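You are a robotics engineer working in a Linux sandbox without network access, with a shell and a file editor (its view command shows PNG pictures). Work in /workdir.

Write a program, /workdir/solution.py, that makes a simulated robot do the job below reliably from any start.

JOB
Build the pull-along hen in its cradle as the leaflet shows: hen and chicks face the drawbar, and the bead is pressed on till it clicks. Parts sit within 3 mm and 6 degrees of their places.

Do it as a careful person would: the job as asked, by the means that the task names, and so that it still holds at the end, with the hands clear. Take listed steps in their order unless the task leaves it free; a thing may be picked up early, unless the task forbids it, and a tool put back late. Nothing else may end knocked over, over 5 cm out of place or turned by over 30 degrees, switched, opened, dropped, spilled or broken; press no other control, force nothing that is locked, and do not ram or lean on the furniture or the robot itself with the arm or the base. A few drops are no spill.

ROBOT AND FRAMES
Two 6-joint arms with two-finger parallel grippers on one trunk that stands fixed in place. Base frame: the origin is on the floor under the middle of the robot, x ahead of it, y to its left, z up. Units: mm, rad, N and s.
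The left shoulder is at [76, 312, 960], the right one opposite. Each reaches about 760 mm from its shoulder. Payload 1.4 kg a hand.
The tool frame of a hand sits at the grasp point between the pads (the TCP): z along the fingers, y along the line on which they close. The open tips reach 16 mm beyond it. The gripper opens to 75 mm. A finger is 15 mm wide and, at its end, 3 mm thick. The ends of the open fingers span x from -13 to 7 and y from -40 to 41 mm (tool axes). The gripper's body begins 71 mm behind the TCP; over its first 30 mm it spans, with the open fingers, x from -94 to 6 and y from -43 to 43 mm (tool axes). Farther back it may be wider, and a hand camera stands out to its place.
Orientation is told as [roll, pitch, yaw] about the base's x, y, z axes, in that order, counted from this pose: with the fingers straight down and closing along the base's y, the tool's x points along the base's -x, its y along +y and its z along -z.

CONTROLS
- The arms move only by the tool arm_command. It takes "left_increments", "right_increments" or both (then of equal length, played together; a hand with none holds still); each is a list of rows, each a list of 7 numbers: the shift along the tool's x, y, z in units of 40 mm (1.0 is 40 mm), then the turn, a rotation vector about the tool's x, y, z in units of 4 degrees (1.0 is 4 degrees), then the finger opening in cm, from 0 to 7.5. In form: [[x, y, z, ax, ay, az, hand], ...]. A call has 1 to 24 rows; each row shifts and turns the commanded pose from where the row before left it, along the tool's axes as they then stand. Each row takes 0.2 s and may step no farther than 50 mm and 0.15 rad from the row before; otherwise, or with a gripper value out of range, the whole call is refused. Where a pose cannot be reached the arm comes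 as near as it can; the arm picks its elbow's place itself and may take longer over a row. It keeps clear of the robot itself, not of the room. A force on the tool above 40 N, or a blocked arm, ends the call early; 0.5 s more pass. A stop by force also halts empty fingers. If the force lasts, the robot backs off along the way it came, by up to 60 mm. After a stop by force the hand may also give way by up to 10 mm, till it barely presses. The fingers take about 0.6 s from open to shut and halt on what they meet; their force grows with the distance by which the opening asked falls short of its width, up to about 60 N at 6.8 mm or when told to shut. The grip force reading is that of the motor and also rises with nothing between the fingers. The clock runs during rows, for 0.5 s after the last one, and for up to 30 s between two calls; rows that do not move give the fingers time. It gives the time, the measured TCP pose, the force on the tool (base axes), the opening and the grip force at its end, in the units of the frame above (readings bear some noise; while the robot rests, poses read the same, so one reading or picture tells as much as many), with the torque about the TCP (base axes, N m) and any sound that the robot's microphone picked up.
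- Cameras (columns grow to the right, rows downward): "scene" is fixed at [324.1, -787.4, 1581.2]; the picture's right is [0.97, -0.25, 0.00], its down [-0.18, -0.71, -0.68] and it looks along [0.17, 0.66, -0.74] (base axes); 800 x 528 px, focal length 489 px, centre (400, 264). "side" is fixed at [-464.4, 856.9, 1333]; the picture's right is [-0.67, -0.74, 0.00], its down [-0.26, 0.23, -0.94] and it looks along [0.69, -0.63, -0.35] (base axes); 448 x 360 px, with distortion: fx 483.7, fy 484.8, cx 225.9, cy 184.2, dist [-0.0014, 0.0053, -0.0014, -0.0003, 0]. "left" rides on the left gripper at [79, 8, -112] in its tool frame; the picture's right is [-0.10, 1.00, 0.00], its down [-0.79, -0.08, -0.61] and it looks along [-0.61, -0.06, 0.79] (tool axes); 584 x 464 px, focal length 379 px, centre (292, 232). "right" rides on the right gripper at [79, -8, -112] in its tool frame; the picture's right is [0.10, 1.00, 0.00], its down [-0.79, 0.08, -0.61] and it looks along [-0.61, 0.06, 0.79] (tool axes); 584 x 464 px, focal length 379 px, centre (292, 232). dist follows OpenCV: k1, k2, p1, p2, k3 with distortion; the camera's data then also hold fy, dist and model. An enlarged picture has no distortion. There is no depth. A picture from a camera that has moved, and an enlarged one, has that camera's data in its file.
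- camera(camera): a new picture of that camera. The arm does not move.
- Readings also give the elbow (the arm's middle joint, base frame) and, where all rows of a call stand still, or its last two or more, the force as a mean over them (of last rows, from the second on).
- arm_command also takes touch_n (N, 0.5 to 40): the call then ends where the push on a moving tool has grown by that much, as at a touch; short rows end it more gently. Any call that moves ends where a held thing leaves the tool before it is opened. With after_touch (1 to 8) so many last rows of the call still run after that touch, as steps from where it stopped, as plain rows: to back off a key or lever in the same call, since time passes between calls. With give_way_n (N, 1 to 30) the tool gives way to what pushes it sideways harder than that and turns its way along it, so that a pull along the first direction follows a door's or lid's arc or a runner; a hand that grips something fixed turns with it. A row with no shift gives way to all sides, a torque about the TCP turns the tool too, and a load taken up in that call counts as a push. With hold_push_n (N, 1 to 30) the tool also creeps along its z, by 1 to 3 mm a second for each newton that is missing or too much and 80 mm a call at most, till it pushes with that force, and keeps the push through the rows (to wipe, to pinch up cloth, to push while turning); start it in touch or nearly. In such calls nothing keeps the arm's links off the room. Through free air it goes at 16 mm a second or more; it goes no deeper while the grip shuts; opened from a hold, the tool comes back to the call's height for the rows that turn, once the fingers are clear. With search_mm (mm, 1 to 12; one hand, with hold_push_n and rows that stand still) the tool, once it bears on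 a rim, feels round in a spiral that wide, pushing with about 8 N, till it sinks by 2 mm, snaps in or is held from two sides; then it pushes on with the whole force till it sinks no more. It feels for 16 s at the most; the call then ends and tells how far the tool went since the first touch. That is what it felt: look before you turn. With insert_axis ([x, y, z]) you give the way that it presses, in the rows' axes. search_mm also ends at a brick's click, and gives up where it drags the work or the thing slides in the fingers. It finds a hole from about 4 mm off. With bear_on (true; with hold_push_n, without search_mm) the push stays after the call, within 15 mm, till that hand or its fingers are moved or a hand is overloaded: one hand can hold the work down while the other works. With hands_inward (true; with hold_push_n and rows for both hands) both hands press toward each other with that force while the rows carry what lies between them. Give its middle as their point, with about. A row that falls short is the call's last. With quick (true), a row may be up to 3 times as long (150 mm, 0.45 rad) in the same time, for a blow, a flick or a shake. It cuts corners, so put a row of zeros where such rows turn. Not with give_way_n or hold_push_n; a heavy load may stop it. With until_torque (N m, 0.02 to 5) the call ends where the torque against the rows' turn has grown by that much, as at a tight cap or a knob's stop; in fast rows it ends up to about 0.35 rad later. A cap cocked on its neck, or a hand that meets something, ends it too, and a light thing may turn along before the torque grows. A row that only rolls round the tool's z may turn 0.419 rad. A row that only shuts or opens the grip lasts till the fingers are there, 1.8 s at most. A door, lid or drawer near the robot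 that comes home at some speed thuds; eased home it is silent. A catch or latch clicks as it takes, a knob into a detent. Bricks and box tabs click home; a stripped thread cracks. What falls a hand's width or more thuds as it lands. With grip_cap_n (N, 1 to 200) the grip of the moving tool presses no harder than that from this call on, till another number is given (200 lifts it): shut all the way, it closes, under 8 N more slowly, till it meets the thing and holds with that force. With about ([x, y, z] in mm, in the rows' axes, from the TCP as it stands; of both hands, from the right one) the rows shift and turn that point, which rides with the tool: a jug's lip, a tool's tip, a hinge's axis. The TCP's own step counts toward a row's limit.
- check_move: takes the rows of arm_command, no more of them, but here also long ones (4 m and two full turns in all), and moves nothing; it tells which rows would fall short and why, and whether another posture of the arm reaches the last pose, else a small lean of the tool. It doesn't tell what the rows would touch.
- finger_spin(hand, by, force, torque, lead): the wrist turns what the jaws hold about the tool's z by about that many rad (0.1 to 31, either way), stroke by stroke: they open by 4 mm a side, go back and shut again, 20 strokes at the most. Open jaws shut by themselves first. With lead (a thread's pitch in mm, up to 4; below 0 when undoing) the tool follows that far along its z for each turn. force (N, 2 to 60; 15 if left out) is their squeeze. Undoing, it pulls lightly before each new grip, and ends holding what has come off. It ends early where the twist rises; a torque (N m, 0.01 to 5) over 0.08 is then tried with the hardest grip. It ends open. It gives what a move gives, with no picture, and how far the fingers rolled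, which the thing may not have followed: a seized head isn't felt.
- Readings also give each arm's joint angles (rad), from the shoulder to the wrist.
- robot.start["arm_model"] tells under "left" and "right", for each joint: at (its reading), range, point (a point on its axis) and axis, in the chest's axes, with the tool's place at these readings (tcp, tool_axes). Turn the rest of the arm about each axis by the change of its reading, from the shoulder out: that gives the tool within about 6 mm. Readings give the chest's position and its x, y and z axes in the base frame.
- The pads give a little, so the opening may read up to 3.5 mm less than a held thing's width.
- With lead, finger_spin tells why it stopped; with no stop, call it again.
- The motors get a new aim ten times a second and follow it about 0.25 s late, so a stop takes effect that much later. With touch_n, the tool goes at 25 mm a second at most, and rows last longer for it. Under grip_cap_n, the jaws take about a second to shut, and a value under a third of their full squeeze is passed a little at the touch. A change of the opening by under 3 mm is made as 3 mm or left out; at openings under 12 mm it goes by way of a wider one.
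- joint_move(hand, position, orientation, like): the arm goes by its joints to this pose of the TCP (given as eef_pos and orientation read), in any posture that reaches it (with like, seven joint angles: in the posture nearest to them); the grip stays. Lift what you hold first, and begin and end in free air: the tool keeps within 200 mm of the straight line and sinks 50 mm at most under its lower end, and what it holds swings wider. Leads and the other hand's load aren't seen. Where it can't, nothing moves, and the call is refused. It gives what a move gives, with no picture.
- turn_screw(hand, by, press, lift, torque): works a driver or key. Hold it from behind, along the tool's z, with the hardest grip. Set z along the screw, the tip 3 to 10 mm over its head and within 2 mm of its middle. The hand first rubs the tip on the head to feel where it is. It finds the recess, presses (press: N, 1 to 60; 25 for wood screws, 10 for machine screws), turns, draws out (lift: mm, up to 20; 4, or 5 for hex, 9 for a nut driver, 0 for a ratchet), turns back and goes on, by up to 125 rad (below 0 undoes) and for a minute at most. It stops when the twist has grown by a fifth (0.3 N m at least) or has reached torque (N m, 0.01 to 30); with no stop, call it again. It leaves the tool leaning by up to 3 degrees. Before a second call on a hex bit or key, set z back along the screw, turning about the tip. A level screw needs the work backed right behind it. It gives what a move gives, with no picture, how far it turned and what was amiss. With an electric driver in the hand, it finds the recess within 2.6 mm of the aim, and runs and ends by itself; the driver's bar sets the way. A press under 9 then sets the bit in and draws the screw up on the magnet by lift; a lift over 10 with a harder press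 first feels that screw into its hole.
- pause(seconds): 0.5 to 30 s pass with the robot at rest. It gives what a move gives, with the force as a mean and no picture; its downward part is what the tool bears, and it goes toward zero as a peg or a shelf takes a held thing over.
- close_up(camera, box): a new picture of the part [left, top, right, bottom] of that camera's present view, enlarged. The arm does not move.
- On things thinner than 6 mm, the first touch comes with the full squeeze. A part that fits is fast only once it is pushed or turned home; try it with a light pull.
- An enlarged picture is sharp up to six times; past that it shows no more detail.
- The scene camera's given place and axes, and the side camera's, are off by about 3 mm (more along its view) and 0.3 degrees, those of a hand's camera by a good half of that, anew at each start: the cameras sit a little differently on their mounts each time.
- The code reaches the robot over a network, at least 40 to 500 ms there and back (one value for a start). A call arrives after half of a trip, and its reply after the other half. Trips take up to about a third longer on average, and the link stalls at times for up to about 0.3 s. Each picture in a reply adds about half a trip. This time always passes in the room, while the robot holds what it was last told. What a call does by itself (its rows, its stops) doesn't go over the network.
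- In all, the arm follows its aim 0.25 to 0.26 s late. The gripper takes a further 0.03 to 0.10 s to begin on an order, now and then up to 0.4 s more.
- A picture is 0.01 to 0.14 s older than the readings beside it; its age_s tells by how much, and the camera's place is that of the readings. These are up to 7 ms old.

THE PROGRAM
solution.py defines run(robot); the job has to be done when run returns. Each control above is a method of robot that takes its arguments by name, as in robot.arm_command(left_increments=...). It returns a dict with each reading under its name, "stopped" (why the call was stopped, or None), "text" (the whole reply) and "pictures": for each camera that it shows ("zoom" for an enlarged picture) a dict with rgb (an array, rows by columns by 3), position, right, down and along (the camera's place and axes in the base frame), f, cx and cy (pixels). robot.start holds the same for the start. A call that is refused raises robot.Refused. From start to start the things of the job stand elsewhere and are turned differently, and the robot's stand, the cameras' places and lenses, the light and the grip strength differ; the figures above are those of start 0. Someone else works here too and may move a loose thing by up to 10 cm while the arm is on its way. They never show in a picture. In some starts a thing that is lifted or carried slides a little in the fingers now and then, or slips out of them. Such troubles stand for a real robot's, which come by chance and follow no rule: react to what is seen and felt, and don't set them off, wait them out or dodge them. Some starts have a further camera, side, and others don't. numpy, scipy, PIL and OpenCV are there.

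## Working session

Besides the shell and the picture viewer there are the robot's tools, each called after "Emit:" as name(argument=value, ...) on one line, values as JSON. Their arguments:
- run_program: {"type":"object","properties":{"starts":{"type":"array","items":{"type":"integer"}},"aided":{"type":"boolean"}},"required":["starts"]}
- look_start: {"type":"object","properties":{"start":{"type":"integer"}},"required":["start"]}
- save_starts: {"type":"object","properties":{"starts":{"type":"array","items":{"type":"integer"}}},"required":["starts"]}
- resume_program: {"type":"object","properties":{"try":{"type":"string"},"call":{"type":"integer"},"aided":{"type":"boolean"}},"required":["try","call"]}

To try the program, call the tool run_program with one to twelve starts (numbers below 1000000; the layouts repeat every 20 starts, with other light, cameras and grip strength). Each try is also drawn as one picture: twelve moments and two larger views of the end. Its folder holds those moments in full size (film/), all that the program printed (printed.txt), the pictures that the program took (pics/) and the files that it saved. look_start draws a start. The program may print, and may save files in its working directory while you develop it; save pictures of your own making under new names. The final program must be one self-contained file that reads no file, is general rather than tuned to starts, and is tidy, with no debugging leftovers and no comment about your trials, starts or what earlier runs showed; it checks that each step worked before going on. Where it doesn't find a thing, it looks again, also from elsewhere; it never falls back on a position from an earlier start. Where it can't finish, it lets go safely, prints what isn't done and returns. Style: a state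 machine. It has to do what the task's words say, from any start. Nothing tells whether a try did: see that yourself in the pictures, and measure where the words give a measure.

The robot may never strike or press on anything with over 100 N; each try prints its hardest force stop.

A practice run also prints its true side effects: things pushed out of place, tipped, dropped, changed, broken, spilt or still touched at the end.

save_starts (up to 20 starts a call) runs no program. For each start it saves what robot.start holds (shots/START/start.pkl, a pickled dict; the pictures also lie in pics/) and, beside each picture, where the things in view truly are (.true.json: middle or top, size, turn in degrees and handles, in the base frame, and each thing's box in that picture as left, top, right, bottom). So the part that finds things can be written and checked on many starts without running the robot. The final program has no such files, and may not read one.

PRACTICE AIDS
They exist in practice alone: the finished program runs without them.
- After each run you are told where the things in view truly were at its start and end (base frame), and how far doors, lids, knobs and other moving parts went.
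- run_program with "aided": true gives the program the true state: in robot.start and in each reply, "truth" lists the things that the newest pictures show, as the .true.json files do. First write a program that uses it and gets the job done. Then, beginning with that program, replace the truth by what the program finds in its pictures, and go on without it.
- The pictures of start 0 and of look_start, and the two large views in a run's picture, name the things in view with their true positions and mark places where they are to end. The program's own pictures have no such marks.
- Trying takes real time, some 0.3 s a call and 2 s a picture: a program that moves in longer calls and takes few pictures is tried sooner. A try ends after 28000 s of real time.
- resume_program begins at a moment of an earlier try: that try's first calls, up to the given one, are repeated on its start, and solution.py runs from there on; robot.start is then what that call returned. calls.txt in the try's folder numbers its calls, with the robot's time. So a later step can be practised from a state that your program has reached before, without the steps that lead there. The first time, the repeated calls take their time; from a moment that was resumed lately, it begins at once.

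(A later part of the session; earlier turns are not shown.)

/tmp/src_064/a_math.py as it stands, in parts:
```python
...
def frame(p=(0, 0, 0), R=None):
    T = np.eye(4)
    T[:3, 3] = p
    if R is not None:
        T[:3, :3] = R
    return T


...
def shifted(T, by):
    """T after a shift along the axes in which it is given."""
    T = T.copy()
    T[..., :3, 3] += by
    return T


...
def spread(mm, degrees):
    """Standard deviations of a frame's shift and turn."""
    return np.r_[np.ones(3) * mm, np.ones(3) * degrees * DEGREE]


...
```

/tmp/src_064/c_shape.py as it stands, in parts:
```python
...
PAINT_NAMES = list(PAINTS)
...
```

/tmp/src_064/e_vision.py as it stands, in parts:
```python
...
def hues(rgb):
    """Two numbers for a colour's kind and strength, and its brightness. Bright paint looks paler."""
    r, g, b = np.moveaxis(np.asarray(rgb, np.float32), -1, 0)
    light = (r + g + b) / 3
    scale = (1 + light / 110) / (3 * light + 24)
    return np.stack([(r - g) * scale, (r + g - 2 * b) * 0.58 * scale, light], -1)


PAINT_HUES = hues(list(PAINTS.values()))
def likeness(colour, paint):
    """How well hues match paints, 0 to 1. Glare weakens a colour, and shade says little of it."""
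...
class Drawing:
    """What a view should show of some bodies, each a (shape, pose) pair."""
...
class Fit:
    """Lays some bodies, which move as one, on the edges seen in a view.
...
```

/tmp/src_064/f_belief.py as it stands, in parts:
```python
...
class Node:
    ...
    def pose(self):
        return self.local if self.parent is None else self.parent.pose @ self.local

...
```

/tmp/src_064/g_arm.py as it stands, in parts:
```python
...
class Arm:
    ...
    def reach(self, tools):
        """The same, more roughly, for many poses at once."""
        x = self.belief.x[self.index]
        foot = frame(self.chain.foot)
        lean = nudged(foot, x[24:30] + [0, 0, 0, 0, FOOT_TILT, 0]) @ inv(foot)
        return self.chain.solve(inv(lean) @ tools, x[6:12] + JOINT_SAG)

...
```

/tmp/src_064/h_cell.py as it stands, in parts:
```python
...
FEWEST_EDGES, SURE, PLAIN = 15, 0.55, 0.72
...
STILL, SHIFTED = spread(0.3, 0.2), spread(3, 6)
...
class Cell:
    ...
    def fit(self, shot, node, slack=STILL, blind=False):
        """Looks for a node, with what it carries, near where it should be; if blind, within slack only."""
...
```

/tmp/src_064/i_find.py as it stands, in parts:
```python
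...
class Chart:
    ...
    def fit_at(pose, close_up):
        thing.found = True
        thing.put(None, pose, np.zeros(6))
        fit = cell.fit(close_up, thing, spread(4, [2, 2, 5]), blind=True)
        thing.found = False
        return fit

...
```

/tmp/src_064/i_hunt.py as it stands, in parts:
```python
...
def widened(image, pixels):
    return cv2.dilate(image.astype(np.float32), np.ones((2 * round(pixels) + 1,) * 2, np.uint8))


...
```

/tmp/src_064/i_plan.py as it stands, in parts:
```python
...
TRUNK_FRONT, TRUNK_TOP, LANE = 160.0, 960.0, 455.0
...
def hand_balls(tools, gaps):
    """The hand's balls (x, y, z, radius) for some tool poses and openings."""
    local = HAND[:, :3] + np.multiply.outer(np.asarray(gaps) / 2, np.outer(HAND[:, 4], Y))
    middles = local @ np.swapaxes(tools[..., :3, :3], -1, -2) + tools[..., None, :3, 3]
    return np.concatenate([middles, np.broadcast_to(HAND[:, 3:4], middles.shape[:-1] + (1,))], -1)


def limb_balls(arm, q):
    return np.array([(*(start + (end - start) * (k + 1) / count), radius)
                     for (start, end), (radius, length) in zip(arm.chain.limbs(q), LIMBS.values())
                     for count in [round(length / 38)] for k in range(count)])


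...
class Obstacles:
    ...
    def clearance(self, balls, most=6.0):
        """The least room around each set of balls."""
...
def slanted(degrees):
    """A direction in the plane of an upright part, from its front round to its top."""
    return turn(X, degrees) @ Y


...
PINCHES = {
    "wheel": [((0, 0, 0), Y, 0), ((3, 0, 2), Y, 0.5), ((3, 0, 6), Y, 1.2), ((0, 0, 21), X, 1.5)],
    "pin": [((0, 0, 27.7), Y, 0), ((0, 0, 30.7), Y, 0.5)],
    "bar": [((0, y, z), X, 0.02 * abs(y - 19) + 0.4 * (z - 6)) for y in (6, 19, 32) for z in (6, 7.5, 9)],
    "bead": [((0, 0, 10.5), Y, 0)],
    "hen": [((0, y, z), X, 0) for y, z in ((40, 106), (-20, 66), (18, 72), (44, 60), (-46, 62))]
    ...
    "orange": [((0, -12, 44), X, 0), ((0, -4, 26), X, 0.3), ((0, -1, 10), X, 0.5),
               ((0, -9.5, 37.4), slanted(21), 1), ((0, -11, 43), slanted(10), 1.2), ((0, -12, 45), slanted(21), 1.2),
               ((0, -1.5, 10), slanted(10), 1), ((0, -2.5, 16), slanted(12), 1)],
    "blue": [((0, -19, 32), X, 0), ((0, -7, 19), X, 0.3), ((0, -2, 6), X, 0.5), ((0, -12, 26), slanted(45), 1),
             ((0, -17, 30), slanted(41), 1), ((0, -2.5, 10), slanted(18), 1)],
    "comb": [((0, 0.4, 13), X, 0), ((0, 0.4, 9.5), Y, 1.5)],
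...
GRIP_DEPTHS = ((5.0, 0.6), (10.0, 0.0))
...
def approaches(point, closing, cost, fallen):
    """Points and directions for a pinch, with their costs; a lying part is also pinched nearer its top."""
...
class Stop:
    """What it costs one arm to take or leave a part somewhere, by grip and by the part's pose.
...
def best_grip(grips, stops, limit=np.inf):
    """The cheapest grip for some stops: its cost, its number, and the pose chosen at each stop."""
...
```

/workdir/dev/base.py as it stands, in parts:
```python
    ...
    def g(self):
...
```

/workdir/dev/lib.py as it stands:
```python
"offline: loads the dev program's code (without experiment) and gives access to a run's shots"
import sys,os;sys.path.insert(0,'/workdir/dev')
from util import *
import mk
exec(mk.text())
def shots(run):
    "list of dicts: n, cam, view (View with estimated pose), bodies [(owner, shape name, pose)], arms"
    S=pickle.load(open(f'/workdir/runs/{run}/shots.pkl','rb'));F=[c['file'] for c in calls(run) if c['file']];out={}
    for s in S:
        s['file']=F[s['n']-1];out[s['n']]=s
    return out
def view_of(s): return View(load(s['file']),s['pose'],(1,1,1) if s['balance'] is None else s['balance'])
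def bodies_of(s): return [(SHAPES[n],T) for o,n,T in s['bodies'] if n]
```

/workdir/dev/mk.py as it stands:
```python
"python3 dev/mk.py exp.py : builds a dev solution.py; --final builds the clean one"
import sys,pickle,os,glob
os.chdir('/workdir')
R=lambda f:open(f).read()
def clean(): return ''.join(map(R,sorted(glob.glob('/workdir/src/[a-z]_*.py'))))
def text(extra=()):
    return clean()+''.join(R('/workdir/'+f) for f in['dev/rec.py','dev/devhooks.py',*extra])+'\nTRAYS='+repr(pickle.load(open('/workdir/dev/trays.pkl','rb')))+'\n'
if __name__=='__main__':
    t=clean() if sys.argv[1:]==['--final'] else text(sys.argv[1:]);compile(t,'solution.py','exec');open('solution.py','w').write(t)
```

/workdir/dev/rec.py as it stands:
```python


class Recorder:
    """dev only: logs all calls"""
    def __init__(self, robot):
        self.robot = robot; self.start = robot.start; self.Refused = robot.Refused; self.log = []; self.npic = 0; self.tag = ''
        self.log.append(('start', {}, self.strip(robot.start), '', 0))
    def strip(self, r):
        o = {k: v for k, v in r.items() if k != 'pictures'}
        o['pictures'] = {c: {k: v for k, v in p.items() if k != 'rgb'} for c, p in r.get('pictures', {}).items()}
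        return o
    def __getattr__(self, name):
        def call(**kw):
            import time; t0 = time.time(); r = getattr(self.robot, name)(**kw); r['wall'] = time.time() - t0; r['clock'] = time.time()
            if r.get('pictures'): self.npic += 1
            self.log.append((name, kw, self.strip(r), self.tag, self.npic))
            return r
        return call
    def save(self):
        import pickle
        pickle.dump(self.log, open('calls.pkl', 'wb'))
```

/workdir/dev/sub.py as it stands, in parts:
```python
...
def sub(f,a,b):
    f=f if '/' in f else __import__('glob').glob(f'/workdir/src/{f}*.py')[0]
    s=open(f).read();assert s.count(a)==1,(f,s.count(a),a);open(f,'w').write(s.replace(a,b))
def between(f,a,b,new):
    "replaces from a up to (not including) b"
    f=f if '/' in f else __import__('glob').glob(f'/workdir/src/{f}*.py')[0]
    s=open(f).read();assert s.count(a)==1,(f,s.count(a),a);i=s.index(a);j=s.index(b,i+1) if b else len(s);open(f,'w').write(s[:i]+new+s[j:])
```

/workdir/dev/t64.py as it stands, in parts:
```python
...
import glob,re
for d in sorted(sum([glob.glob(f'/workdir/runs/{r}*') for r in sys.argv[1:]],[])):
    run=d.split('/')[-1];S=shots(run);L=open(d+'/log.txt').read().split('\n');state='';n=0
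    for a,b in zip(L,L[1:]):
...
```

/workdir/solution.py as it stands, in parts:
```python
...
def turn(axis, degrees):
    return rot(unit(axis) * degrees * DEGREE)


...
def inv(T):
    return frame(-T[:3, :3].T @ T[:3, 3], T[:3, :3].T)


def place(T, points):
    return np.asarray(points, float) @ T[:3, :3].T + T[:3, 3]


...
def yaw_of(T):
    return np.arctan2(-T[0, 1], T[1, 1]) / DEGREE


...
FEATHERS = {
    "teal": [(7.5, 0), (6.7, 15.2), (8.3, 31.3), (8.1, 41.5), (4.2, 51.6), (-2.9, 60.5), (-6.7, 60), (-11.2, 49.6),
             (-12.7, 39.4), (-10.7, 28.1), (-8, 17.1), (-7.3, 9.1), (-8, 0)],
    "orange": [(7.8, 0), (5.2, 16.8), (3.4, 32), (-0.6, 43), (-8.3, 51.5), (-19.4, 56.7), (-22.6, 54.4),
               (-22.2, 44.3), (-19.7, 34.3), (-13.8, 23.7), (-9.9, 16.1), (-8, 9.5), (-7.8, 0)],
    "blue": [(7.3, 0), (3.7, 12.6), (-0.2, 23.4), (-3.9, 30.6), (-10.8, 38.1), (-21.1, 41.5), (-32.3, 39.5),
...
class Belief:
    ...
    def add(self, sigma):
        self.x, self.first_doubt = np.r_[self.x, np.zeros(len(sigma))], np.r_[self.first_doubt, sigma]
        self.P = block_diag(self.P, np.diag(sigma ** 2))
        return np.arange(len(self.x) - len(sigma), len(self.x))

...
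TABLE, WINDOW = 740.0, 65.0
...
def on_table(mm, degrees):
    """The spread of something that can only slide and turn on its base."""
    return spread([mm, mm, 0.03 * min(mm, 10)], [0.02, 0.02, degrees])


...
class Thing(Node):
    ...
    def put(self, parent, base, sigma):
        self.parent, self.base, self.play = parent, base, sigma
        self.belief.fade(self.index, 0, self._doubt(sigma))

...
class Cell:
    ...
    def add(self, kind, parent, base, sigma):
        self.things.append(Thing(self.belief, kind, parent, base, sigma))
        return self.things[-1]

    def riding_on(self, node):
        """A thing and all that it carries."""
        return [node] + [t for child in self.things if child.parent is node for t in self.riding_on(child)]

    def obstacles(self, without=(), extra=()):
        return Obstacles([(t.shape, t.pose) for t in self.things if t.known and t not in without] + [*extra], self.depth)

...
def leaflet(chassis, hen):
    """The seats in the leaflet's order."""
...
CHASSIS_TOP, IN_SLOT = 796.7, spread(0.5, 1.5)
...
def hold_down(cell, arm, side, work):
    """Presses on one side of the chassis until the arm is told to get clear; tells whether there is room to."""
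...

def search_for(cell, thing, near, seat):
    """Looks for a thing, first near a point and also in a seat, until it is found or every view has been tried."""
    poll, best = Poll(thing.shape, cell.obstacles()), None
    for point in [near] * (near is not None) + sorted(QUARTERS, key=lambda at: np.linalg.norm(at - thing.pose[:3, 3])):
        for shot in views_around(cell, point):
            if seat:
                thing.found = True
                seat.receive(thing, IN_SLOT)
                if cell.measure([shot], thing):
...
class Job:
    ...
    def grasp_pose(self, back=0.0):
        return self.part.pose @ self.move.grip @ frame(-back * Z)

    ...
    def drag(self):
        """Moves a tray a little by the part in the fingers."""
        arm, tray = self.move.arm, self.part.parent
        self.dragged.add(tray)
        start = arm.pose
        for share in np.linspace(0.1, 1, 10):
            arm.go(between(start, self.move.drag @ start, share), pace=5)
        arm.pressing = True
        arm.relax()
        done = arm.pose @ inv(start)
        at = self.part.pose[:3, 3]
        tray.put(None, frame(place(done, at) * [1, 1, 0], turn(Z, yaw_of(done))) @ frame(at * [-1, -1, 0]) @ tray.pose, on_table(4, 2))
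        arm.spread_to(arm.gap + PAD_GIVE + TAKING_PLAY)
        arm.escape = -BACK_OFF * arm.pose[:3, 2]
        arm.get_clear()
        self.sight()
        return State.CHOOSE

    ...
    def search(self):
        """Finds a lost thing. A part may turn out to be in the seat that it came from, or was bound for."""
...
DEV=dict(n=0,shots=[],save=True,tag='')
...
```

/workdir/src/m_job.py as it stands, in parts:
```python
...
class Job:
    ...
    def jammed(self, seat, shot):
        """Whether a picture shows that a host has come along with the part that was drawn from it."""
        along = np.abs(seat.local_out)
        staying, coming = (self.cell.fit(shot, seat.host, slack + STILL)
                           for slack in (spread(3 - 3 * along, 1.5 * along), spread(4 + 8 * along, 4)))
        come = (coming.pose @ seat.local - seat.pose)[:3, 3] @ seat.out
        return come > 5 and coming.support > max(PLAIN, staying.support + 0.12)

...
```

```bash
cd /workdir/dev && python3 - <<'E'
from sub import *
between('m_','''        along = np.abs(seat.local_out)
        staying, coming''','''        come = (coming.pose''','''        host, base, along, raised = seat.host, seat.host.base, np.abs(seat.local_out), []
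        staying = self.cell.fit(shot, host, spread(3 - 3 * along, 1.5 * along) + STILL)
        for way in (8, 16):
            host.base = base @ frame(way * seat.local_out)
            raised.append(self.cell.fit(shot, host, spread(4 + 4 * along, 4)))
        host.base, coming = base, max(raised, key=lambda fit: fit.support)
''')
sub('/workdir/src/i_plan.py','((0, -11, 43), slanted(10), 1.2)','((0, -11, 43), slanted(18), 1.2)')
sub('/workdir/src/i_plan.py','((0, -17, 30), slanted(41), 1)','((0, -17, 30), slanted(43), 1)')
E
cat > t65.py <<'E'
"colours of a paint as seen"
from lib import *
import glob
kind=sys.argv[1];paint=PAINT_NAMES.index(kind);A=[]
for d in sorted(sum([glob.glob(f'/workdir/runs/{r}*') for r in sys.argv[2:]],[])):
    run=d.split('/')[-1];S=shots(run)
    for n in list(S)[200::5]:
        s=S[n]
        if s['cam'] not in('left','right'): continue
        v=view_of(s);D=Drawing(v,bodies_of(s))
        for f in np.unique(D.face[D.paints[D.face]==paint]):
            m=cv2.erode((D.face==f).astype(np.uint8),np.ones((7,7)))>0
            if m.sum()>30: A.append(np.median(v.rgb[m],0))
A=np.array(A);H=hues(A);lk=likeness(H,paint);pickle.dump(A,open('/tmp/cols_'+kind+'.pkl','wb'));print(PAINT_HUES[paint])
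for a,b in((0,25),(25,32),(32,40),(40,50),(50,65),(65,90),(90,255)):
    k=(H[:,2]>a)&(H[:,2]<=b)
    if k.sum(): print(a,b,k.sum(),np.percentile(H[k,0],[10,50,90]).round(2),np.percentile(H[k,1],[10,50,90]).round(2),np.percentile(lk[k],[10,25,50]).round(2))
E
python3 t65.py teal 064; python3 - <<'E'
from lib import *
v=view_of(shots('064_start130')[284]);c=v.rgb[100:200:20,297];print(c.round(),hues(c).round(2),likeness(hues(c),PAINT_NAMES.index('teal')))
E
```

```text
[-0.45 -0.08 66.33]
0 25 84 [-0.22 -0.13 -0.04] [-0.06  0.03  0.08] [0.21 0.29 0.37]
25 32 40 [-0.29 -0.23 -0.11] [-0.11 -0.03  0.11] [0.13 0.21 0.5 ]
32 40 39 [-0.29 -0.18 -0.09] [-0.11 -0.01  0.09] [0.1  0.15 0.3 ]
40 50 74 [-0.35 -0.29 -0.14] [-0.15 -0.09  0.05] [0.14 0.3  0.51]
50 65 104 [-0.4  -0.33 -0.08] [-0.2  -0.13  0.03] [0.1  0.32 0.44]
65 90 65 [-0.42 -0.33 -0.13] [-0.23 -0.15 -0.01] [0.12 0.19 0.3 ]
90 255 19 [-0.38 -0.26  0.04] [-0.21 -0.15  0.17] [0.   0.08 0.2 ]
[[25. 35. 21.]
 [26. 34. 21.]
 [27. 35. 20.]
 [28. 39. 22.]
 [23. 29. 17.]] [[-0.11  0.13 27.13]
 [-0.1   0.13 27.11]
 [-0.1   0.15 27.32]
 [-0.12  0.15 29.62]
 [-0.08  0.14 22.76]] [0.11 0.1  0.08 0.08 0.11]
```

```bash
cd /workdir/dev && cat > t65.py <<'E'
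"colours of the paints as seen"
from lib import *
import glob,collections
A=collections.defaultdict(list)
for d in sorted(sum([glob.glob(f'/workdir/runs/{r}*') for r in sys.argv[1:]],[])):
    run=d.split('/')[-1];S=shots(run)
    if len(S)<300: continue
    for n in list(S)[20::9]:
        s=S[n]
        if s['cam'] not in('left','right'): continue
        v=view_of(s);D=Drawing(v,bodies_of(s));F=D.face.astype(np.float32);k=np.ones((7,7));F=np.where(cv2.erode(F,k)==cv2.dilate(F,k),D.face,0)
        for f in np.nonzero(np.bincount(F.ravel())>60)[0][1:]: A[D.paints[f]].append(np.median(v.rgb[F==f],0))
pickle.dump(dict(A),open('/tmp/cols.pkl','wb'))
for p in sorted(A):
    H=hues(np.array(A[p]));print(PAINT_NAMES[p],len(H),PAINT_HUES[p].round(2),np.median(H,0).round(2),np.percentile(H[:,2],97).round(),np.percentile(likeness(H,p),[10,25,50]).round(2))
E
python3 t65.py 064 062; grep -n "likeness(" ../src/*.py | grep -v nearest_ | cut -c1-220
```

```text
green 1791 [-0.22  0.3  88.  ] [-0.16  0.22 56.63] 100.0 [0.37 0.59 0.77]
red 10434 [ 0.77  0.53 72.  ] [ 0.52  0.39 41.97] 87.0 [0.35 0.46 0.57]
walnut 1890 [ 0.25  0.26 50.  ] [ 0.22  0.27 35.85] 72.0 [0.76 0.85 0.91]
beech 2401 [  0.27   0.46 122.67] [ 0.2   0.35 64.64] 115.0 [0.58 0.66 0.75]
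birch 1208 [  0.15   0.36 126.67] [ 0.1   0.26 85.87] 133.0 [0.49 0.59 0.71]
board 1022 [  0.22   0.44 108.67] [ 0.17  0.34 86.39] 129.0 [0.61 0.68 0.76]
teal 485 [-0.45 -0.08 66.33] [-0.26 -0.09 43.77] 93.0 [0.2  0.3  0.44]
orange 608 [ 0.58  0.74 90.67] [ 0.43  0.57 64.69] 135.0 [0.28 0.49 0.65]
blue 563 [-0.11 -0.53 72.  ] [-0.09 -0.36 46.3 ] 94.0 [0.09 0.21 0.63]
yellow 1617 [  0.18   0.85 110.67] [ 0.15  0.64 72.68] 148.0 [0.29 0.4  0.59]
bead 310 [-0.23 -0.35 86.  ] [-0.19 -0.28 70.82] 102.0 [0.49 0.63 0.84]
cradle 2157 [ 0.29  0.43 95.33] [ 0.16  0.26 49.4 ] 107.0 [0.05 0.34 0.56]
dark 20248 [ 0.02  0.01 34.67] [ 0.05  0.09 27.22] 63.0 [0.27 0.44 0.64]
../src/e_vision.py:20:def likeness(colour, paint):
../src/e_vision.py:150:        return np.mean(likeness(hues(self.view.rgb[v, u]), self.paints[self.face[v, u]]) > 0.15)
../src/e_vision.py:212:    match = likeness(hue, edges["paint"][:, None])
../src/e_vision.py:242:    within, without = likeness(hues(inner), paint), likeness(hues(outer), paint)
../src/e_vision.py:301:            stands_out = cover - np.mean(likeness(hues(around), rim["paint"]) > 0.15)
../src/i_find.py:52:            like = np.minimum(2.2 * likeness(self.hues, paint), 1) * (self.taken != paint)
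../src/i_hunt.py:34:    like, way = likeness(colours, paint), (PAINT_HUES[rival] - PAINT_HUES[paint])[:2]
../src/i_hunt.py:51:        like = np.max([likeness(colour, paint) for paint in main_paints(shape)], 0)
```

```bash
cd /workdir/dev && sed -n 196,262p ../src/e_vision.py; cat > t66.py <<'E'
"support of a kind's fits under other paints"
from lib import *
import glob
kind=sys.argv[1];opts=eval(sys.argv[2]);p=PAINT_NAMES.index(kind);R=[]
for d in sorted(sum([glob.glob(f'/workdir/runs/{r}*') for r in sys.argv[3:]],[])):
    run=d.split('/')[-1];S=shots(run)
    for n in sorted({int(x) for x in re.findall(r'#(\d+) \w+ '+kind,open(d+'/log.txt').read())}):
        s=S[n];v=view_of(s);names=[x[1] for x in s['bodies'] if x[1]]
        if kind not in names: continue
        i=names.index(kind);B=bodies_of(s);r=[]
        for c in opts:
            PAINT_HUES[p]=hues(c);f=Fit(v,B,[i],B[i][1],np.diag(spread(.8,1.5)**2),[i])
            B2=list(B);B2[i]=(B[i][0],shifted(B[i][1],v.pose[:3,0]*28));g=Fit(v,B2,[i],B2[i][1],np.diag(spread(.8,1.5)**2),[i])
            r+=[f.sureness,g.sureness if g.expected>=FEWEST_EDGES else 0]
        if f.expected>=FEWEST_EDGES: R.append(r)
R=np.array(R)
for k,c in enumerate(opts): print(c,len(R),np.percentile(R[:,2*k],[3,10,25,50]).round(2),'false',np.percentile(R[:,2*k+1],[90,97,100]).round(2))
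E
sed -i 's/^import glob$/import glob,re/' t66.py; timeout 500 python3 t66.py teal "[(32,94,73),(39,88,70),(43,86,68),(46,84,66)]" 064; grep -n "^SURE\|PLAIN *=" ../src/*.py
```

```text
def edge_scores(view, edges, reach, blur=1.0):
    """For each edge point, how much like that edge the picture is at steps across it."""
    step = 0.5 * blur
    side = int(np.ceil(reach / step)) + 8
    steps = np.arange(-side, side + 1) * step
    normal = edges["normal"]
    tangent = np.c_[normal[:, 1], -normal[:, 0]]
    line = edges["pixel"][:, None] + steps[None, :, None] * normal[:, None]
    colour = np.mean([view.sample(line + t * blur * tangent[:, None]) for t in (-1.5, 0, 1.5)], 0)
    taps = np.arange(-4, 5, dtype=np.float32)
    kernel = taps * np.exp(-taps ** 2 / (2 * 1.5 ** 2))
    slope = cv2.filter2D(colour @ OPPONENT.T, -1, kernel[None] / np.abs(kernel).sum() * 2)
    strength = np.linalg.norm(slope, axis=2)[:, 8:-8]
    hue = hues(cv2.blur(colour, (3, 1)))
    match = likeness(hue, edges["paint"][:, None])
    inner, outer = np.maximum([match[:, 3:-13], match[:, 13:-3]], edges["sheen"].T[:, :, None])
    contrast = strength / (colour.mean(2)[:, 8:-8] * 0.08 + 5)
    score = np.tanh(contrast) * (0.08 + inner)
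    score *= np.where(edges["outline"][:, None], 0.45 + np.maximum(inner - outer, 0), 0.1 + 0.6 * outer)
    return steps[8:-8], strength, score


def edge_candidates(view, edges, reach, blur=1.0, keep=3):
    """The best few places across each edge point where an edge is seen, and their scores."""
    steps, strength, score = edge_scores(view, edges, reach + blur, blur)
    before, here, after = strength[:, :-2], strength[:, 1:-1], strength[:, 2:]
    score = score[:, 1:-1] * ((here >= before) & (here > after))
    where = steps[1:-1] + 0.25 * blur * (before - after) / np.minimum(before - 2 * here + after, -1e-6)
    best = np.argsort(-score, 1)[:, :keep]
    return np.take_along_axis(where, best, 1), np.take_along_axis(score, best, 1)


def best_shift(view, edges, reach, stride=2.0, blur=1.5):
    """The shift in the picture that lays an outline best on what is seen."""
    chosen = np.nonzero(edges["outline"])[0]
    chosen = chosen[np.linspace(0, len(chosen) - 1, min(160, len(chosen))).astype(int)]
    steps = np.arange(-int(reach / stride), int(reach / stride) + 1) * stride
    shifts = np.stack(np.meshgrid(steps, steps), -1).reshape(-1, 2)
    shifts = shifts[np.linalg.norm(shifts, axis=1) <= reach]
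    at = edges["pixel"][chosen, None] + shifts
    across = max(2.0, stride) * edges["normal"][chosen, None]
    inner, outer = view.sample(at - across), view.sample(at + across)
    paint = edges["paint"][chosen, None]
    contrast = np.linalg.norm((inner - outer) @ OPPONENT.T, axis=2) / (inner.mean(2) * 0.15 + 10)
    within, without = likeness(hues(inner), paint), likeness(hues(outer), paint)
    score = np.tanh(contrast) * (0.08 + within) * (0.45 + np.maximum(within - without, 0))
    total = score.mean(0) * (1 - 0.2 * (shifts ** 2).sum(1) / reach ** 2)
    return shifts[total.argmax()]


def motion_rows(view, T, edges):
    """How each edge point moves across its edge (px) with a small step of the body's frame T."""
    C = inv(view.pose) @ T
    p = place(C, edges["point"])
    pull = np.c_[edges["normal"], -(edges["normal"] * p[:, :2]).sum(1) / p[:, 2]] * view.f / p[:, 2:]
    pull = pull @ C[:3, :3]
    return np.c_[pull, np.cross(edges["point"], pull)]


def match(where, score, moved, width):
    """Each edge point's miss (px) to its likeliest candidate, and that match's weight."""
    miss = where - moved[:, None]
    merit = score / (1 + (miss / width) ** 2) ** 2
    best = merit.argmax(1)[:, None]
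    return np.take_along_axis(miss, best, 1)[:, 0], np.take_along_axis(merit, best, 1)[:, 0]
(32, 94, 73) 286 [0.42 0.78 0.89 0.94] false [0.07 0.24 0.3 ]
(39, 88, 70) 286 [0.38 0.61 0.88 0.94] false [0.05 0.24 0.33]
(43, 86, 68) 286 [0.25 0.37 0.76 0.92] false [0.07 0.21 0.29]
(46, 84, 66) 286 [0.11 0.21 0.39 0.77] false [0.06 0.12 0.37]
../src/h_cell.py:7:FEWEST_EDGES, SURE, PLAIN = 15, 0.55, 0.72
```

```bash
cd /workdir && python3 dev/mk.py --final && wc solution.py && head -40 solution.py && python3 - <<'E'
import ast,re,collections
s=open('/workdir/solution.py').read();t=ast.parse(s)
words=collections.Counter(re.findall(r'[A-Za-z_]\w*',s))
names=set()
for n in ast.walk(t):
    if isinstance(n,(ast.FunctionDef,ast.ClassDef)): names.add(n.name)
    if isinstance(n,ast.Name) and isinstance(n.ctx,ast.Store): names.add(n.id)
    if isinstance(n,ast.Attribute) and isinstance(n.ctx,ast.Store): names.add(n.attr)
    if isinstance(n,ast.alias): names.add(n.asname or n.name)
    if isinstance(n,ast.arg): names.add(n.arg)
print('once:',[n for n in names if words[n]==1])
print('long:',[(i+1,len(l)) for i,l in enumerate(s.split('\n')) if len(l)>125])
print([l for l in s.split('\n') if re.search(r'print\(|open\(|truth|trial|\bstart \d|DEV',l)])
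E
```

```text
  3435  20018 166589 solution.py
import itertools
from collections import Counter
from enum import Enum, auto
from functools import cached_property, lru_cache

import cv2
import numpy as np
from scipy.linalg import block_diag
from scipy.ndimage import gaussian_filter
from scipy.sparse.csgraph import dijkstra
from scipy.spatial import cKDTree
from scipy.spatial.distance import cdist
from scipy.spatial.transform import Rotation

X, Y, Z = np.eye(3)
DEGREE = np.pi / 180


# ---------------------------------------------------------------- frames

def unit(v):
    v = np.asarray(v, float)
    return v / np.linalg.norm(v, axis=-1, keepdims=True)


def rot(vec):
    return cv2.Rodrigues(np.asarray(vec, float))[0]


def rotvec(R):
    return Rotation.from_matrix(R).as_rotvec()


def turn(axis, degrees):
    return rot(unit(axis) * degrees * DEGREE)


def frame(p=(0, 0, 0), R=None):
    T = np.eye(4)
    T[:3, 3] = p
once: ['finish', 'tamp', 'grasp', 'examine', 'choose', 'recover', 'put_down', 'squeeze', 'release', 'enter', 'line_up', 'inspect', 'survey']
long: [(1473, 129), (2289, 135), (2313, 129), (2337, 127), (2476, 132), (2817, 129), (3099, 135), (3325, 129), (3399, 131)]
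['                print(f"{state.name}: {trouble}")', '        print("Not done: " + ", ".join(left) if left else "The hen is built.")']
```

```bash
cd /workdir && cat dev/mk.py; awk 'length>122{print FILENAME":"FNR": "$0}' src/*.py
```

```text
"python3 dev/mk.py exp.py : builds a dev solution.py; --final builds the clean one"
import sys,pickle,os,glob
os.chdir('/workdir')
R=lambda f:open(f).read()
def clean(): return ''.join(map(R,sorted(glob.glob('/workdir/src/[a-z]_*.py'))))
def text(extra=()):
    return clean()+''.join(R('/workdir/'+f) for f in['dev/rec.py','dev/devhooks.py',*extra])+'\nTRAYS='+repr(pickle.load(open('/workdir/dev/trays.pkl','rb')))+'\n'
if __name__=='__main__':
    t=clean() if sys.argv[1:]==['--final'] else text(sys.argv[1:]);compile(t,'solution.py','exec');open('solution.py','w').write(t)
src/i_find.py:113:             fit = max((fit_at(frame(at, turn(Z, yaw_of(fit.pose) + more)) @ frame(-middle), close_up) for more in (0, 180)),
src/i_hunt.py:65:         odds, nearness = (cv2.remap(widened(image, slack * self.scale), pixels, None, cv2.INTER_NEAREST).reshape(seen.shape[:-1])
src/i_plan.py:140:     "comb": [((0, 0.4, 6), Z, 2), ((0, 0, -8.5), Y, 3), ((0, 5.8, 2.8), slanted(48), 5), ((0, -5.9, 2.3), slanted(132), 5)],
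src/i_plan.py:187:         for (point, way, cost), side, (depth, extra) in itertools.product(approaches(*pinch, fallen), (1, -1), GRIP_DEPTHS):
src/j_route.py:91:         *(Seat(kind + " feather", kind, hen, (0, *FEATHER_SOCKETS[kind]), Z, 14.3) for kind in ("blue", "orange", "teal")),
src/j_route.py:388:             if cost < best[1].cost and obstacles.clearance(hand_balls(np.array([half, drag]) @ tools[k], np.full(2, 30)), 9).min() > 8:
src/k_travel.py:22:         hand, limbs = hand_balls(tools, np.full(len(tools), self.arm.gap)), np.array([limb_balls(self.arm, q) for q in postures])
src/k_travel.py:46:     postures, room = space.arm.reach(np.concatenate([shifted(tools, (x, 0, z)) for x in (-15, 30) for z in (-25, 10, 45, 90)]))
src/k_travel.py:185:     hoped *= tools[:, 2, 3] > TABLE + 2 * max((t.shape.radius for t in cell.things if t.kind in PINCHES and not t.known), default=0)
src/m_job.py:68:         marks = [thing for thing in self.cell.riding_on(self.seat.host) if thing.kind in FEATHERS and self.part.kind in FEATHERS]
src/m_job.py:263:         if part.seat and part.seat.hold and not hold_down(cell, arm.other, -part.seat.hold, [self.grasp_pose(), arm.pose]):
src/m_job.py:350:         tray.put(None, frame(place(done, at) * [1, 1, 0], turn(Z, yaw_of(done))) @ frame(at * [-1, -1, 0]) @ tray.pose, on_table(4, 2))
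src/m_job.py:576:         plans = [(*best_grip(grips, [Stop(arm, grips, hen.pose[None], 0, 0 * Z, opening - high + low, obstacles, 0.4)])[:2], arm)
src/m_job.py:650:         near = np.minimum(place(before, thing.shape.middle), [np.inf, np.inf, CHASSIS_TOP]) if before[0, 3] > TRUNK_FRONT else None
```

```bash
cd /workdir && sed -n 108,118p src/i_find.py; sed -n 63,68p src/i_hunt.py; sed -n 185,189p src/i_plan.py; sed -n 384,390p src/j_route.py
```

```text
    for guess in guesses(cell, shot, thing):
        close_up = cell.snap(shot[0].name, place(guess, middle), thing.shape.radius + 30)
        fit = fit_at(guess, close_up)
        if fit.support > 0.3:
            at = np.r_[place(fit.pose, middle)[:2], place(guess, middle)[2]]
            fit = max((fit_at(frame(at, turn(Z, yaw_of(fit.pose) + more)) @ frame(-middle), close_up) for more in (0, 180)),
                      key=merit)
        if merit(fit):
            thing.found = True
            thing.put(None, fit.start, on_table(40, 20))
            cell.belief.learn(relative_rows(thing, shot[0], fit.start), fit.information, fit.pull, PICTURE_FLOOR)
        seen = place(inv(self.view.pose), points)
        pixels = self.view.pixels(seen).clip(-9, 9000).reshape(len(points), -1, 2).astype(np.float32)
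        odds, nearness = (cv2.remap(widened(image, slack * self.scale), pixels, None, cv2.INTER_NEAREST).reshape(seen.shape[:-1])
                          for image in (self.odds, self.backdrop.nearness))
        return odds * (nearness * seen[..., 2] < 1) * (seen[..., 2] > NEAR)

    shape, found = SHAPES[kind], []
    for pinch in PINCHES[kind] + SPARE_PINCHES.get(kind, []) * fallen:
        for (point, way, cost), side, (depth, extra) in itertools.product(approaches(*pinch, fallen), (1, -1), GRIP_DEPTHS):
            tool = (frame(point, tool_axes(way, side * pinch[1]))
                    @ frame([-0.7 * np.mean(finger_at(TIP - depth)[:2]), 0, depth - TIP]))
            tools = handle.pose @ likenesses(handle.kind)[grips.origins] @ grips.frames
            cost = grips.costs + strain(arm, drag @ tools)
            k = cost.argmin()
            cost = cost[k] + effort(most) + effort(drag)
            if cost < best[1].cost and obstacles.clearance(hand_balls(np.array([half, drag]) @ tools[k], np.full(2, 30)), 9).min() > 8:
                best = handle, Move(cost, arm, inv(handle.pose) @ tools[k], grips.widths[k], drag=drag)
    return best
```

```bash
cd /workdir/dev && python3 - <<'E'
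from sub import *
S='/workdir/src/'
sub(S+'i_find.py','''            fit = max((fit_at(frame(at, turn(Z, yaw_of(fit.pose) + more)) @ frame(-middle), close_up) for more in (0, 180)),
                      key=merit)
''','''            fit = max((fit_at(frame(at, turn(Z, yaw_of(fit.pose) + more)) @ frame(-middle), close_up)
                       for more in (0, 180)), key=merit)
''')
sub(S+'i_hunt.py','''        odds, nearness = (cv2.remap(widened(image, slack * self.scale), pixels, None, cv2.INTER_NEAREST).reshape(seen.shape[:-1])
                          for image in (self.odds, self.backdrop.nearness))
''','''        odds, nearness = (
            cv2.remap(widened(image, slack * self.scale), pixels, None, cv2.INTER_NEAREST).reshape(seen.shape[:-1])
            for image in (self.odds, self.backdrop.nearness))
''')
sub(S+'i_plan.py','''((0, 5.8, 2.8), slanted(48), 5), ((0, -5.9, 2.3)''','''((0, 5.8, 2.8), slanted(48), 5),
             ((0, -5.9, 2.3)''')
sub(S+'i_plan.py','''        for (point, way, cost), side, (depth, extra) in itertools.product(approaches(*pinch, fallen), (1, -1), GRIP_DEPTHS):
''','''        for (point, way, cost), side, (depth, extra) in itertools.product(
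                approaches(*pinch, fallen), (1, -1), GRIP_DEPTHS):
''')
sub('j_','''Z, 14.3) for kind in ("blue", "orange", "teal")),''','''Z, 14.3)
          for kind in ("blue", "orange", "teal")),''')
sub('j_','''            if cost < best[1].cost and obstacles.clearance(hand_balls(np.array([half, drag]) @ tools[k], np.full(2, 30)), 9).min() > 8:
''','''            hands = hand_balls(np.array([half, drag]) @ tools[k], np.full(2, 30))
            if cost < best[1].cost and obstacles.clearance(hands, 9).min() > 8:
''')
sub('k_','''        hand, limbs = hand_balls(tools, np.full(len(tools), self.arm.gap)), np.array([limb_balls(self.arm, q) for q in postures])
''','''        hand = hand_balls(tools, np.full(len(tools), self.arm.gap))
        limbs = np.array([limb_balls(self.arm, q) for q in postures])
''')
sub('k_','''    postures, room = space.arm.reach(np.concatenate([shifted(tools, (x, 0, z)) for x in (-15, 30) for z in (-25, 10, 45, 90)]))
''','''    tools = np.concatenate([shifted(tools, (x, 0, z)) for x in (-15, 30) for z in (-25, 10, 45, 90)])
    postures, room = space.arm.reach(tools)
''')
sub('k_','''    hoped *= tools[:, 2, 3] > TABLE + 2 * max((t.shape.radius for t in cell.things if t.kind in PINCHES and not t.known), default=0)
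''','''    lost = [thing.shape.radius for thing in cell.things if thing.kind in PINCHES and not thing.known]
    hoped *= tools[:, 2, 3] > TABLE + 2 * max(lost, default=0)
''')
sub('m_','''        marks = [thing for thing in self.cell.riding_on(self.seat.host) if thing.kind in FEATHERS and self.part.kind in FEATHERS]
''','''        marks = [thing for thing in self.cell.riding_on(self.seat.host)
                 if thing.kind in FEATHERS and self.part.kind in FEATHERS]
''')
sub('m_','''        if part.seat and part.seat.hold and not hold_down(cell, arm.other, -part.seat.hold, [self.grasp_pose(), arm.pose]):
''','''        side = part.seat and -part.seat.hold
        if side and not hold_down(cell, arm.other, side, [self.grasp_pose(), arm.pose]):
''')
sub('m_','''        done = arm.pose @ inv(start)
        at = self.part.pose[:3, 3]
        tray.put(None, frame(place(done, at) * [1, 1, 0], turn(Z, yaw_of(done))) @ frame(at * [-1, -1, 0]) @ tray.pose, on_table(4, 2))
''','''        done, at = arm.pose @ inv(start), self.part.pose[:3, 3]
        level = frame(place(done, at) * [1, 1, 0], turn(Z, yaw_of(done))) @ frame(at * [-1, -1, 0])
        tray.put(None, level @ tray.pose, on_table(4, 2))
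''')
sub('m_','''        plans = [(*best_grip(grips, [Stop(arm, grips, hen.pose[None], 0, 0 * Z, opening - high + low, obstacles, 0.4)])[:2], arm)
                 for arm in cell.arms.values()]
''','''        stops = {arm: Stop(arm, grips, hen.pose[None], 0, 0 * Z, opening - high + low, obstacles, 0.4)
                 for arm in cell.arms.values()}
        plans = [(*best_grip(grips, [stop])[:2], arm) for arm, stop in stops.items()]
''')
sub('m_','''        near = np.minimum(place(before, thing.shape.middle), [np.inf, np.inf, CHASSIS_TOP]) if before[0, 3] > TRUNK_FRONT else None
''','''        near = np.minimum(place(before, thing.shape.middle), [np.inf, np.inf, CHASSIS_TOP])
''')
sub('m_','''search_for(cell, thing, near, seat):''','''search_for(cell, thing, near if before[0, 3] > TRUNK_FRONT else None, seat):''')
sub('a_','''import itertools
''','''"""Builds the pull-along hen in its cradle, in the order of the leaflet.

The parts, the trays and the fingers are modelled as painted solids, and are found by fitting their edges to
the pictures. One filter holds what is known of them and of the errors of the arms and the cameras. For each
part a grip and a route are planned, by way of the other hand where need be; the part is lined up in sight
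of the cameras, pushed home and checked. The state machine that does this is the class Job, at the end.

Units are mm, rad and N, unless a name says degrees. A pose is a 4 x 4 matrix.
"""
import itertools
''')
E
cd .. && python3 dev/mk.py --final && python3 -c "
import solution; print('ok')"; cat src/g_arm.py | sed -n 1,175p
```

```text
ok


# ---------------------------------------------------------------- moving

ARM_FOOT = np.array([60.0, 300.0, 0.0])
MID_POSTURE = np.array([0.3, 0.7, 1.2, 0.9, 1.57, 0.0])
PARKED = np.array([-0.6, 0.08, 1.68, 1.38, 1.58, -0.6])
JOINT_ZERO_SIGMA = np.array([1.0, 1.0, 1.0, 2.5, 2.5, 3.0]) * DEGREE
JOINT_WANDER = np.array([0.04, 0.03, 0.03, 0.05, 0.07, 0.06]) * DEGREE
JOINT_SAG = np.array([0.0, 1.05, 0.5, -0.5, 0.0, 0.0]) * DEGREE
JOINT_PLAY = 0.125 * DEGREE
JOINT_FRICTION = np.array([0.05, 0.27, 0.18, 0.34, 0.27, 0.25]) * DEGREE
JOINT_STIFFNESS = np.array([420e3, 420e3, 420e3, 14e3, 11.5e3, 10e3])
LINK_GIVE, FLEX_DOUBT = np.array([0.05, 0.05, 0.03, 0.3, 0.5, 0.5]) * DEGREE / 1000, spread(0.1, 0.07)
FOOT_TILT, WRIST_SAG = -1.75 * DEGREE, 0.85 * DEGREE
ROW_UNITS = np.array([40, 40, 40, 4 * DEGREE, 4 * DEGREE, 4 * DEGREE])
WIDE_OPEN, BLOCKED = 75.0, 10.0


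class Setback(Exception):
    """A step did not go as planned."""


class Impasse(Setback):
    """A step cannot be done as planned, however often it is tried."""


class Arm:
    """One arm. Its poses are where the tool truly is: the readings, less the errors learnt so far."""

    def __init__(self, robot, belief, side):
        self.robot, self.belief, self.side = robot, belief, side
        foot = robot.start["chest position"] + ARM_FOOT * [1, 1 if side == "left" else -1, 1]
        self.chain = Chain(side, np.round(foot))
        self.index = belief.add(np.r_[JOINT_WANDER, JOINT_ZERO_SIGMA, np.full(12, 0.35 * DEGREE),
                                      spread(4, 0.3), spread(1.5, 0.25), spread(1.5, 0.25)])
        self.flex = belief.add(np.zeros(6))
        self.q, self.play, self.other = None, 0.0, None
        self.pressing, self.escape, self.mishaps = False, None, []
        self.heard, self.idle_force = "", 6.0
        self.note(robot.start)
        self.opening, self.aim = min(self.gap, WIDE_OPEN), self.read

    def note(self, reply):
        axes = Rotation.from_euler("xyz", reply[self.side + "_orientation"]).as_matrix() @ HAND_DOWN
        self.read = frame(reply[self.side + "_eef_pos"], axes)
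        self.gap, self.force = reply[self.side + "_finger_gap"], np.linalg.norm(reply[self.side + "_ft_force"])
        q = self.chain.solve(self.read)[0]
        if self.q is not None:
            self.play = np.clip(self.play + q[0] - self.q[0], -JOINT_PLAY, JOINT_PLAY)
            keep = np.exp(-np.abs(q - self.q).max() / 0.15)
            self.belief.fade(self.index[:6], keep, JOINT_WANDER * np.sqrt(1 - keep ** 2))
        self.q = q

    def _model(self, q, play):
        """The true tool frame as seen from the read one, and its twist for each error."""
        x = self.belief.x[self.index]
        _, axes, read = self.chain.joints(q)
        waves = np.array([np.ones(6), np.ones(6), np.sin(q) - np.sin(MID_POSTURE),
                          np.cos(q) - np.cos(MID_POSTURE)])
        bent = q + JOINT_SAG + (x[:24].reshape(4, 6) * waves).sum(0)
        bent[0] -= play
        bent[4] += WRIST_SAG * (read[1, 2] * -axes[4, 0] + read[0, 2] * axes[4, 1])
        points, axes, T = self.chain.joints(bent)
        screws = np.c_[np.cross(points, axes), axes].T
        mounts = [frame(points[0])] + [frame(points[k], tool_axes(points[k] - points[k - 1], axes[1]))
                                       for k in (2, 4)]
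        columns = np.hstack([screws * wave for wave in waves] + [twists(M) for M in mounts])
        twist = columns[:, 24:] @ x[24:] + columns[:, 28] * FOOT_TILT
        true = frame(T[:3, 3] + twist[:3] + np.cross(twist[3:], T[:3, 3]), rot(twist[3:]) @ T[:3, :3])
        return inv(read) @ true, columns

    @property
    def pose(self):
        return nudged(self.read @ self._model(self.q, self.play)[0], self.belief.x[self.flex])

    def rows(self):
        rows = np.zeros((6, len(self.belief.x)))
        rows[:, self.index], rows[:, self.flex] = self._model(self.q, self.play)[1], twists(self.pose)
        return rows

    def pose_at(self, q):
        return self.chain.tool(q) @ self._model(q, 0.0)[0]

    def reading_for(self, T, play=0.0, rounds=3):
        read = T
        for _ in range(rounds):
            read = T @ inv(self._model(self.chain.solve(read)[0], play)[0])
        return read

    def solve(self, T):
        """Joint readings for a true pose, and the room left to the arm's limits."""
        return self.chain.solve(self.reading_for(T, rounds=2))

    def reach(self, tools):
        """The same, more roughly, for many poses at once."""
        x = self.belief.x[self.index]
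        foot = frame(self.chain.foot)
        lean = nudged(foot, x[24:30] + [0, 0, 0, 0, FOOT_TILT, 0]) @ inv(foot)
        return self.chain.solve(inv(lean) @ tools, x[6:12] + JOINT_SAG)

    def _send(self, steps, **options):
        rows = [[*(step / ROW_UNITS), self.opening / 10] for step in steps]
        reply = self.robot.arm_command(**{self.side + "_increments": rows}, **options)
        self.note(reply)
        self.other.note(reply)
        self.heard += reply["text"]
        if reply["stopped"] or "would meet" in reply["text"]:
            self.aim, self.pressing = self.read, False
            self._bend(np.zeros(6), 2.0)
            raise Setback(f"the {self.side} arm was stopped: {reply['stopped'] or 'too near the robot'}")

    def _bend(self, torque, doubt):
        """The links bend under the joints' torque, which the readings do not show."""
        self.belief.fade(self.flex, 0, FLEX_DOUBT * doubt)
        self.belief.x[self.flex] = offset(self.chain.tool(self.q), self.chain.tool(self.q - torque * LINK_GIVE))

    def drive(self, readings, pace=30.0, pressing=False):
        """Moves through poses given as readings, by at most pace mm a row, and comes to rest.

        Each joint is led by its friction. The next move makes up for a share of what this one
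        misses, unless the tool is pressing.
        """
        postures = self.chain.solve(np.array(readings))[0]
        leads = np.diff(postures, axis=0, prepend=[self.q]).clip(-JOINT_FRICTION, JOINT_FRICTION)
        here, steps = self.aim, []
        for goal in map(self.chain.tool, postures + leads):
            distance, angle = apart(here, goal)
            count = int(max(1, np.ceil(max(distance / pace, angle / min(8.0, pace / 4 + 0.5)))))
            way = [between(here, goal, k / count) for k in range(count + 1)]
            steps += [offset(a, b) for a, b in zip(way, way[1:])]
            here = goal
        share = 0.0 if pressing else np.interp(apart(self.aim, here)[0], (10, 100), (0.35, 0.7))
        steps += [np.zeros(6)]
        for first in range(0, len(steps), 24):
            self._send(steps[first:first + 24])
        self.aim = nudged(here, share * offset(self.chain.tool(postures[-1]), self.read))
        self.pressing = pressing
        self._bend(np.zeros(6), 3.0 * pressing)

    def go(self, *poses, **how):
        """Moves in straight lines, taking up the play of the first joint."""
        headings = np.diff([self.q[0] - self.play] + [self.solve(T)[0][0] for T in poses])
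        plays = np.clip(2 * headings, -JOINT_PLAY, JOINT_PLAY)
        self.drive([self.reading_for(T, play) for T, play in zip(poses, plays)], **how)

    def miss(self, T, point=(0, 0, 0)):
        """How far a point on the tool is from where it would be at T."""
        return place(self.pose, point) - place(T, point)

    def settle(self, T, within, point=(0, 0, 0), axes=None):
        """Goes to a pose until it lands near enough along some axes, asking less each time."""
        axes = T[:3, :3] if axes is None else axes
        for slack in np.linspace(1, 3.5, 10):
            if self.force > self.idle_force + BLOCKED:
                self.pressing = True
                raise Setback(f"the {self.side} hand has met something")
            if np.linalg.norm(self.miss(T, point) @ axes / within) < slack and apart(self.pose, T)[1] < 1.2 * slack:
                return
            self.go(T, pace=5)
        raise Setback(f"the {self.side} hand does not get to its place")

    def press(self, T, force, point=(0, 0, 0), pace=6.0):
        """Aims beyond a pose by as much as the joints give when a point on the tool exerts a force."""
        q = self.chain.solve(self.reading_for(T, self.play))[0]
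        points, axes, read = self.chain.joints(q)
        torque = np.cross(axes, place(read, point) - points) @ force
        self.drive([self.chain.tool(q + torque / JOINT_STIFFNESS + torque * LINK_GIVE)], pace=pace, pressing=True)
        self._bend(torque, 3.0 + np.linalg.norm(force))

    def relax(self):
        """Stops pressing."""
        if self.pressing:
            self.drive([self.reading_for(self.pose, self.play)])
```

```bash
cd /workdir && dev/b full && cp -r src /tmp/src_065
```

```text
(no output)
```

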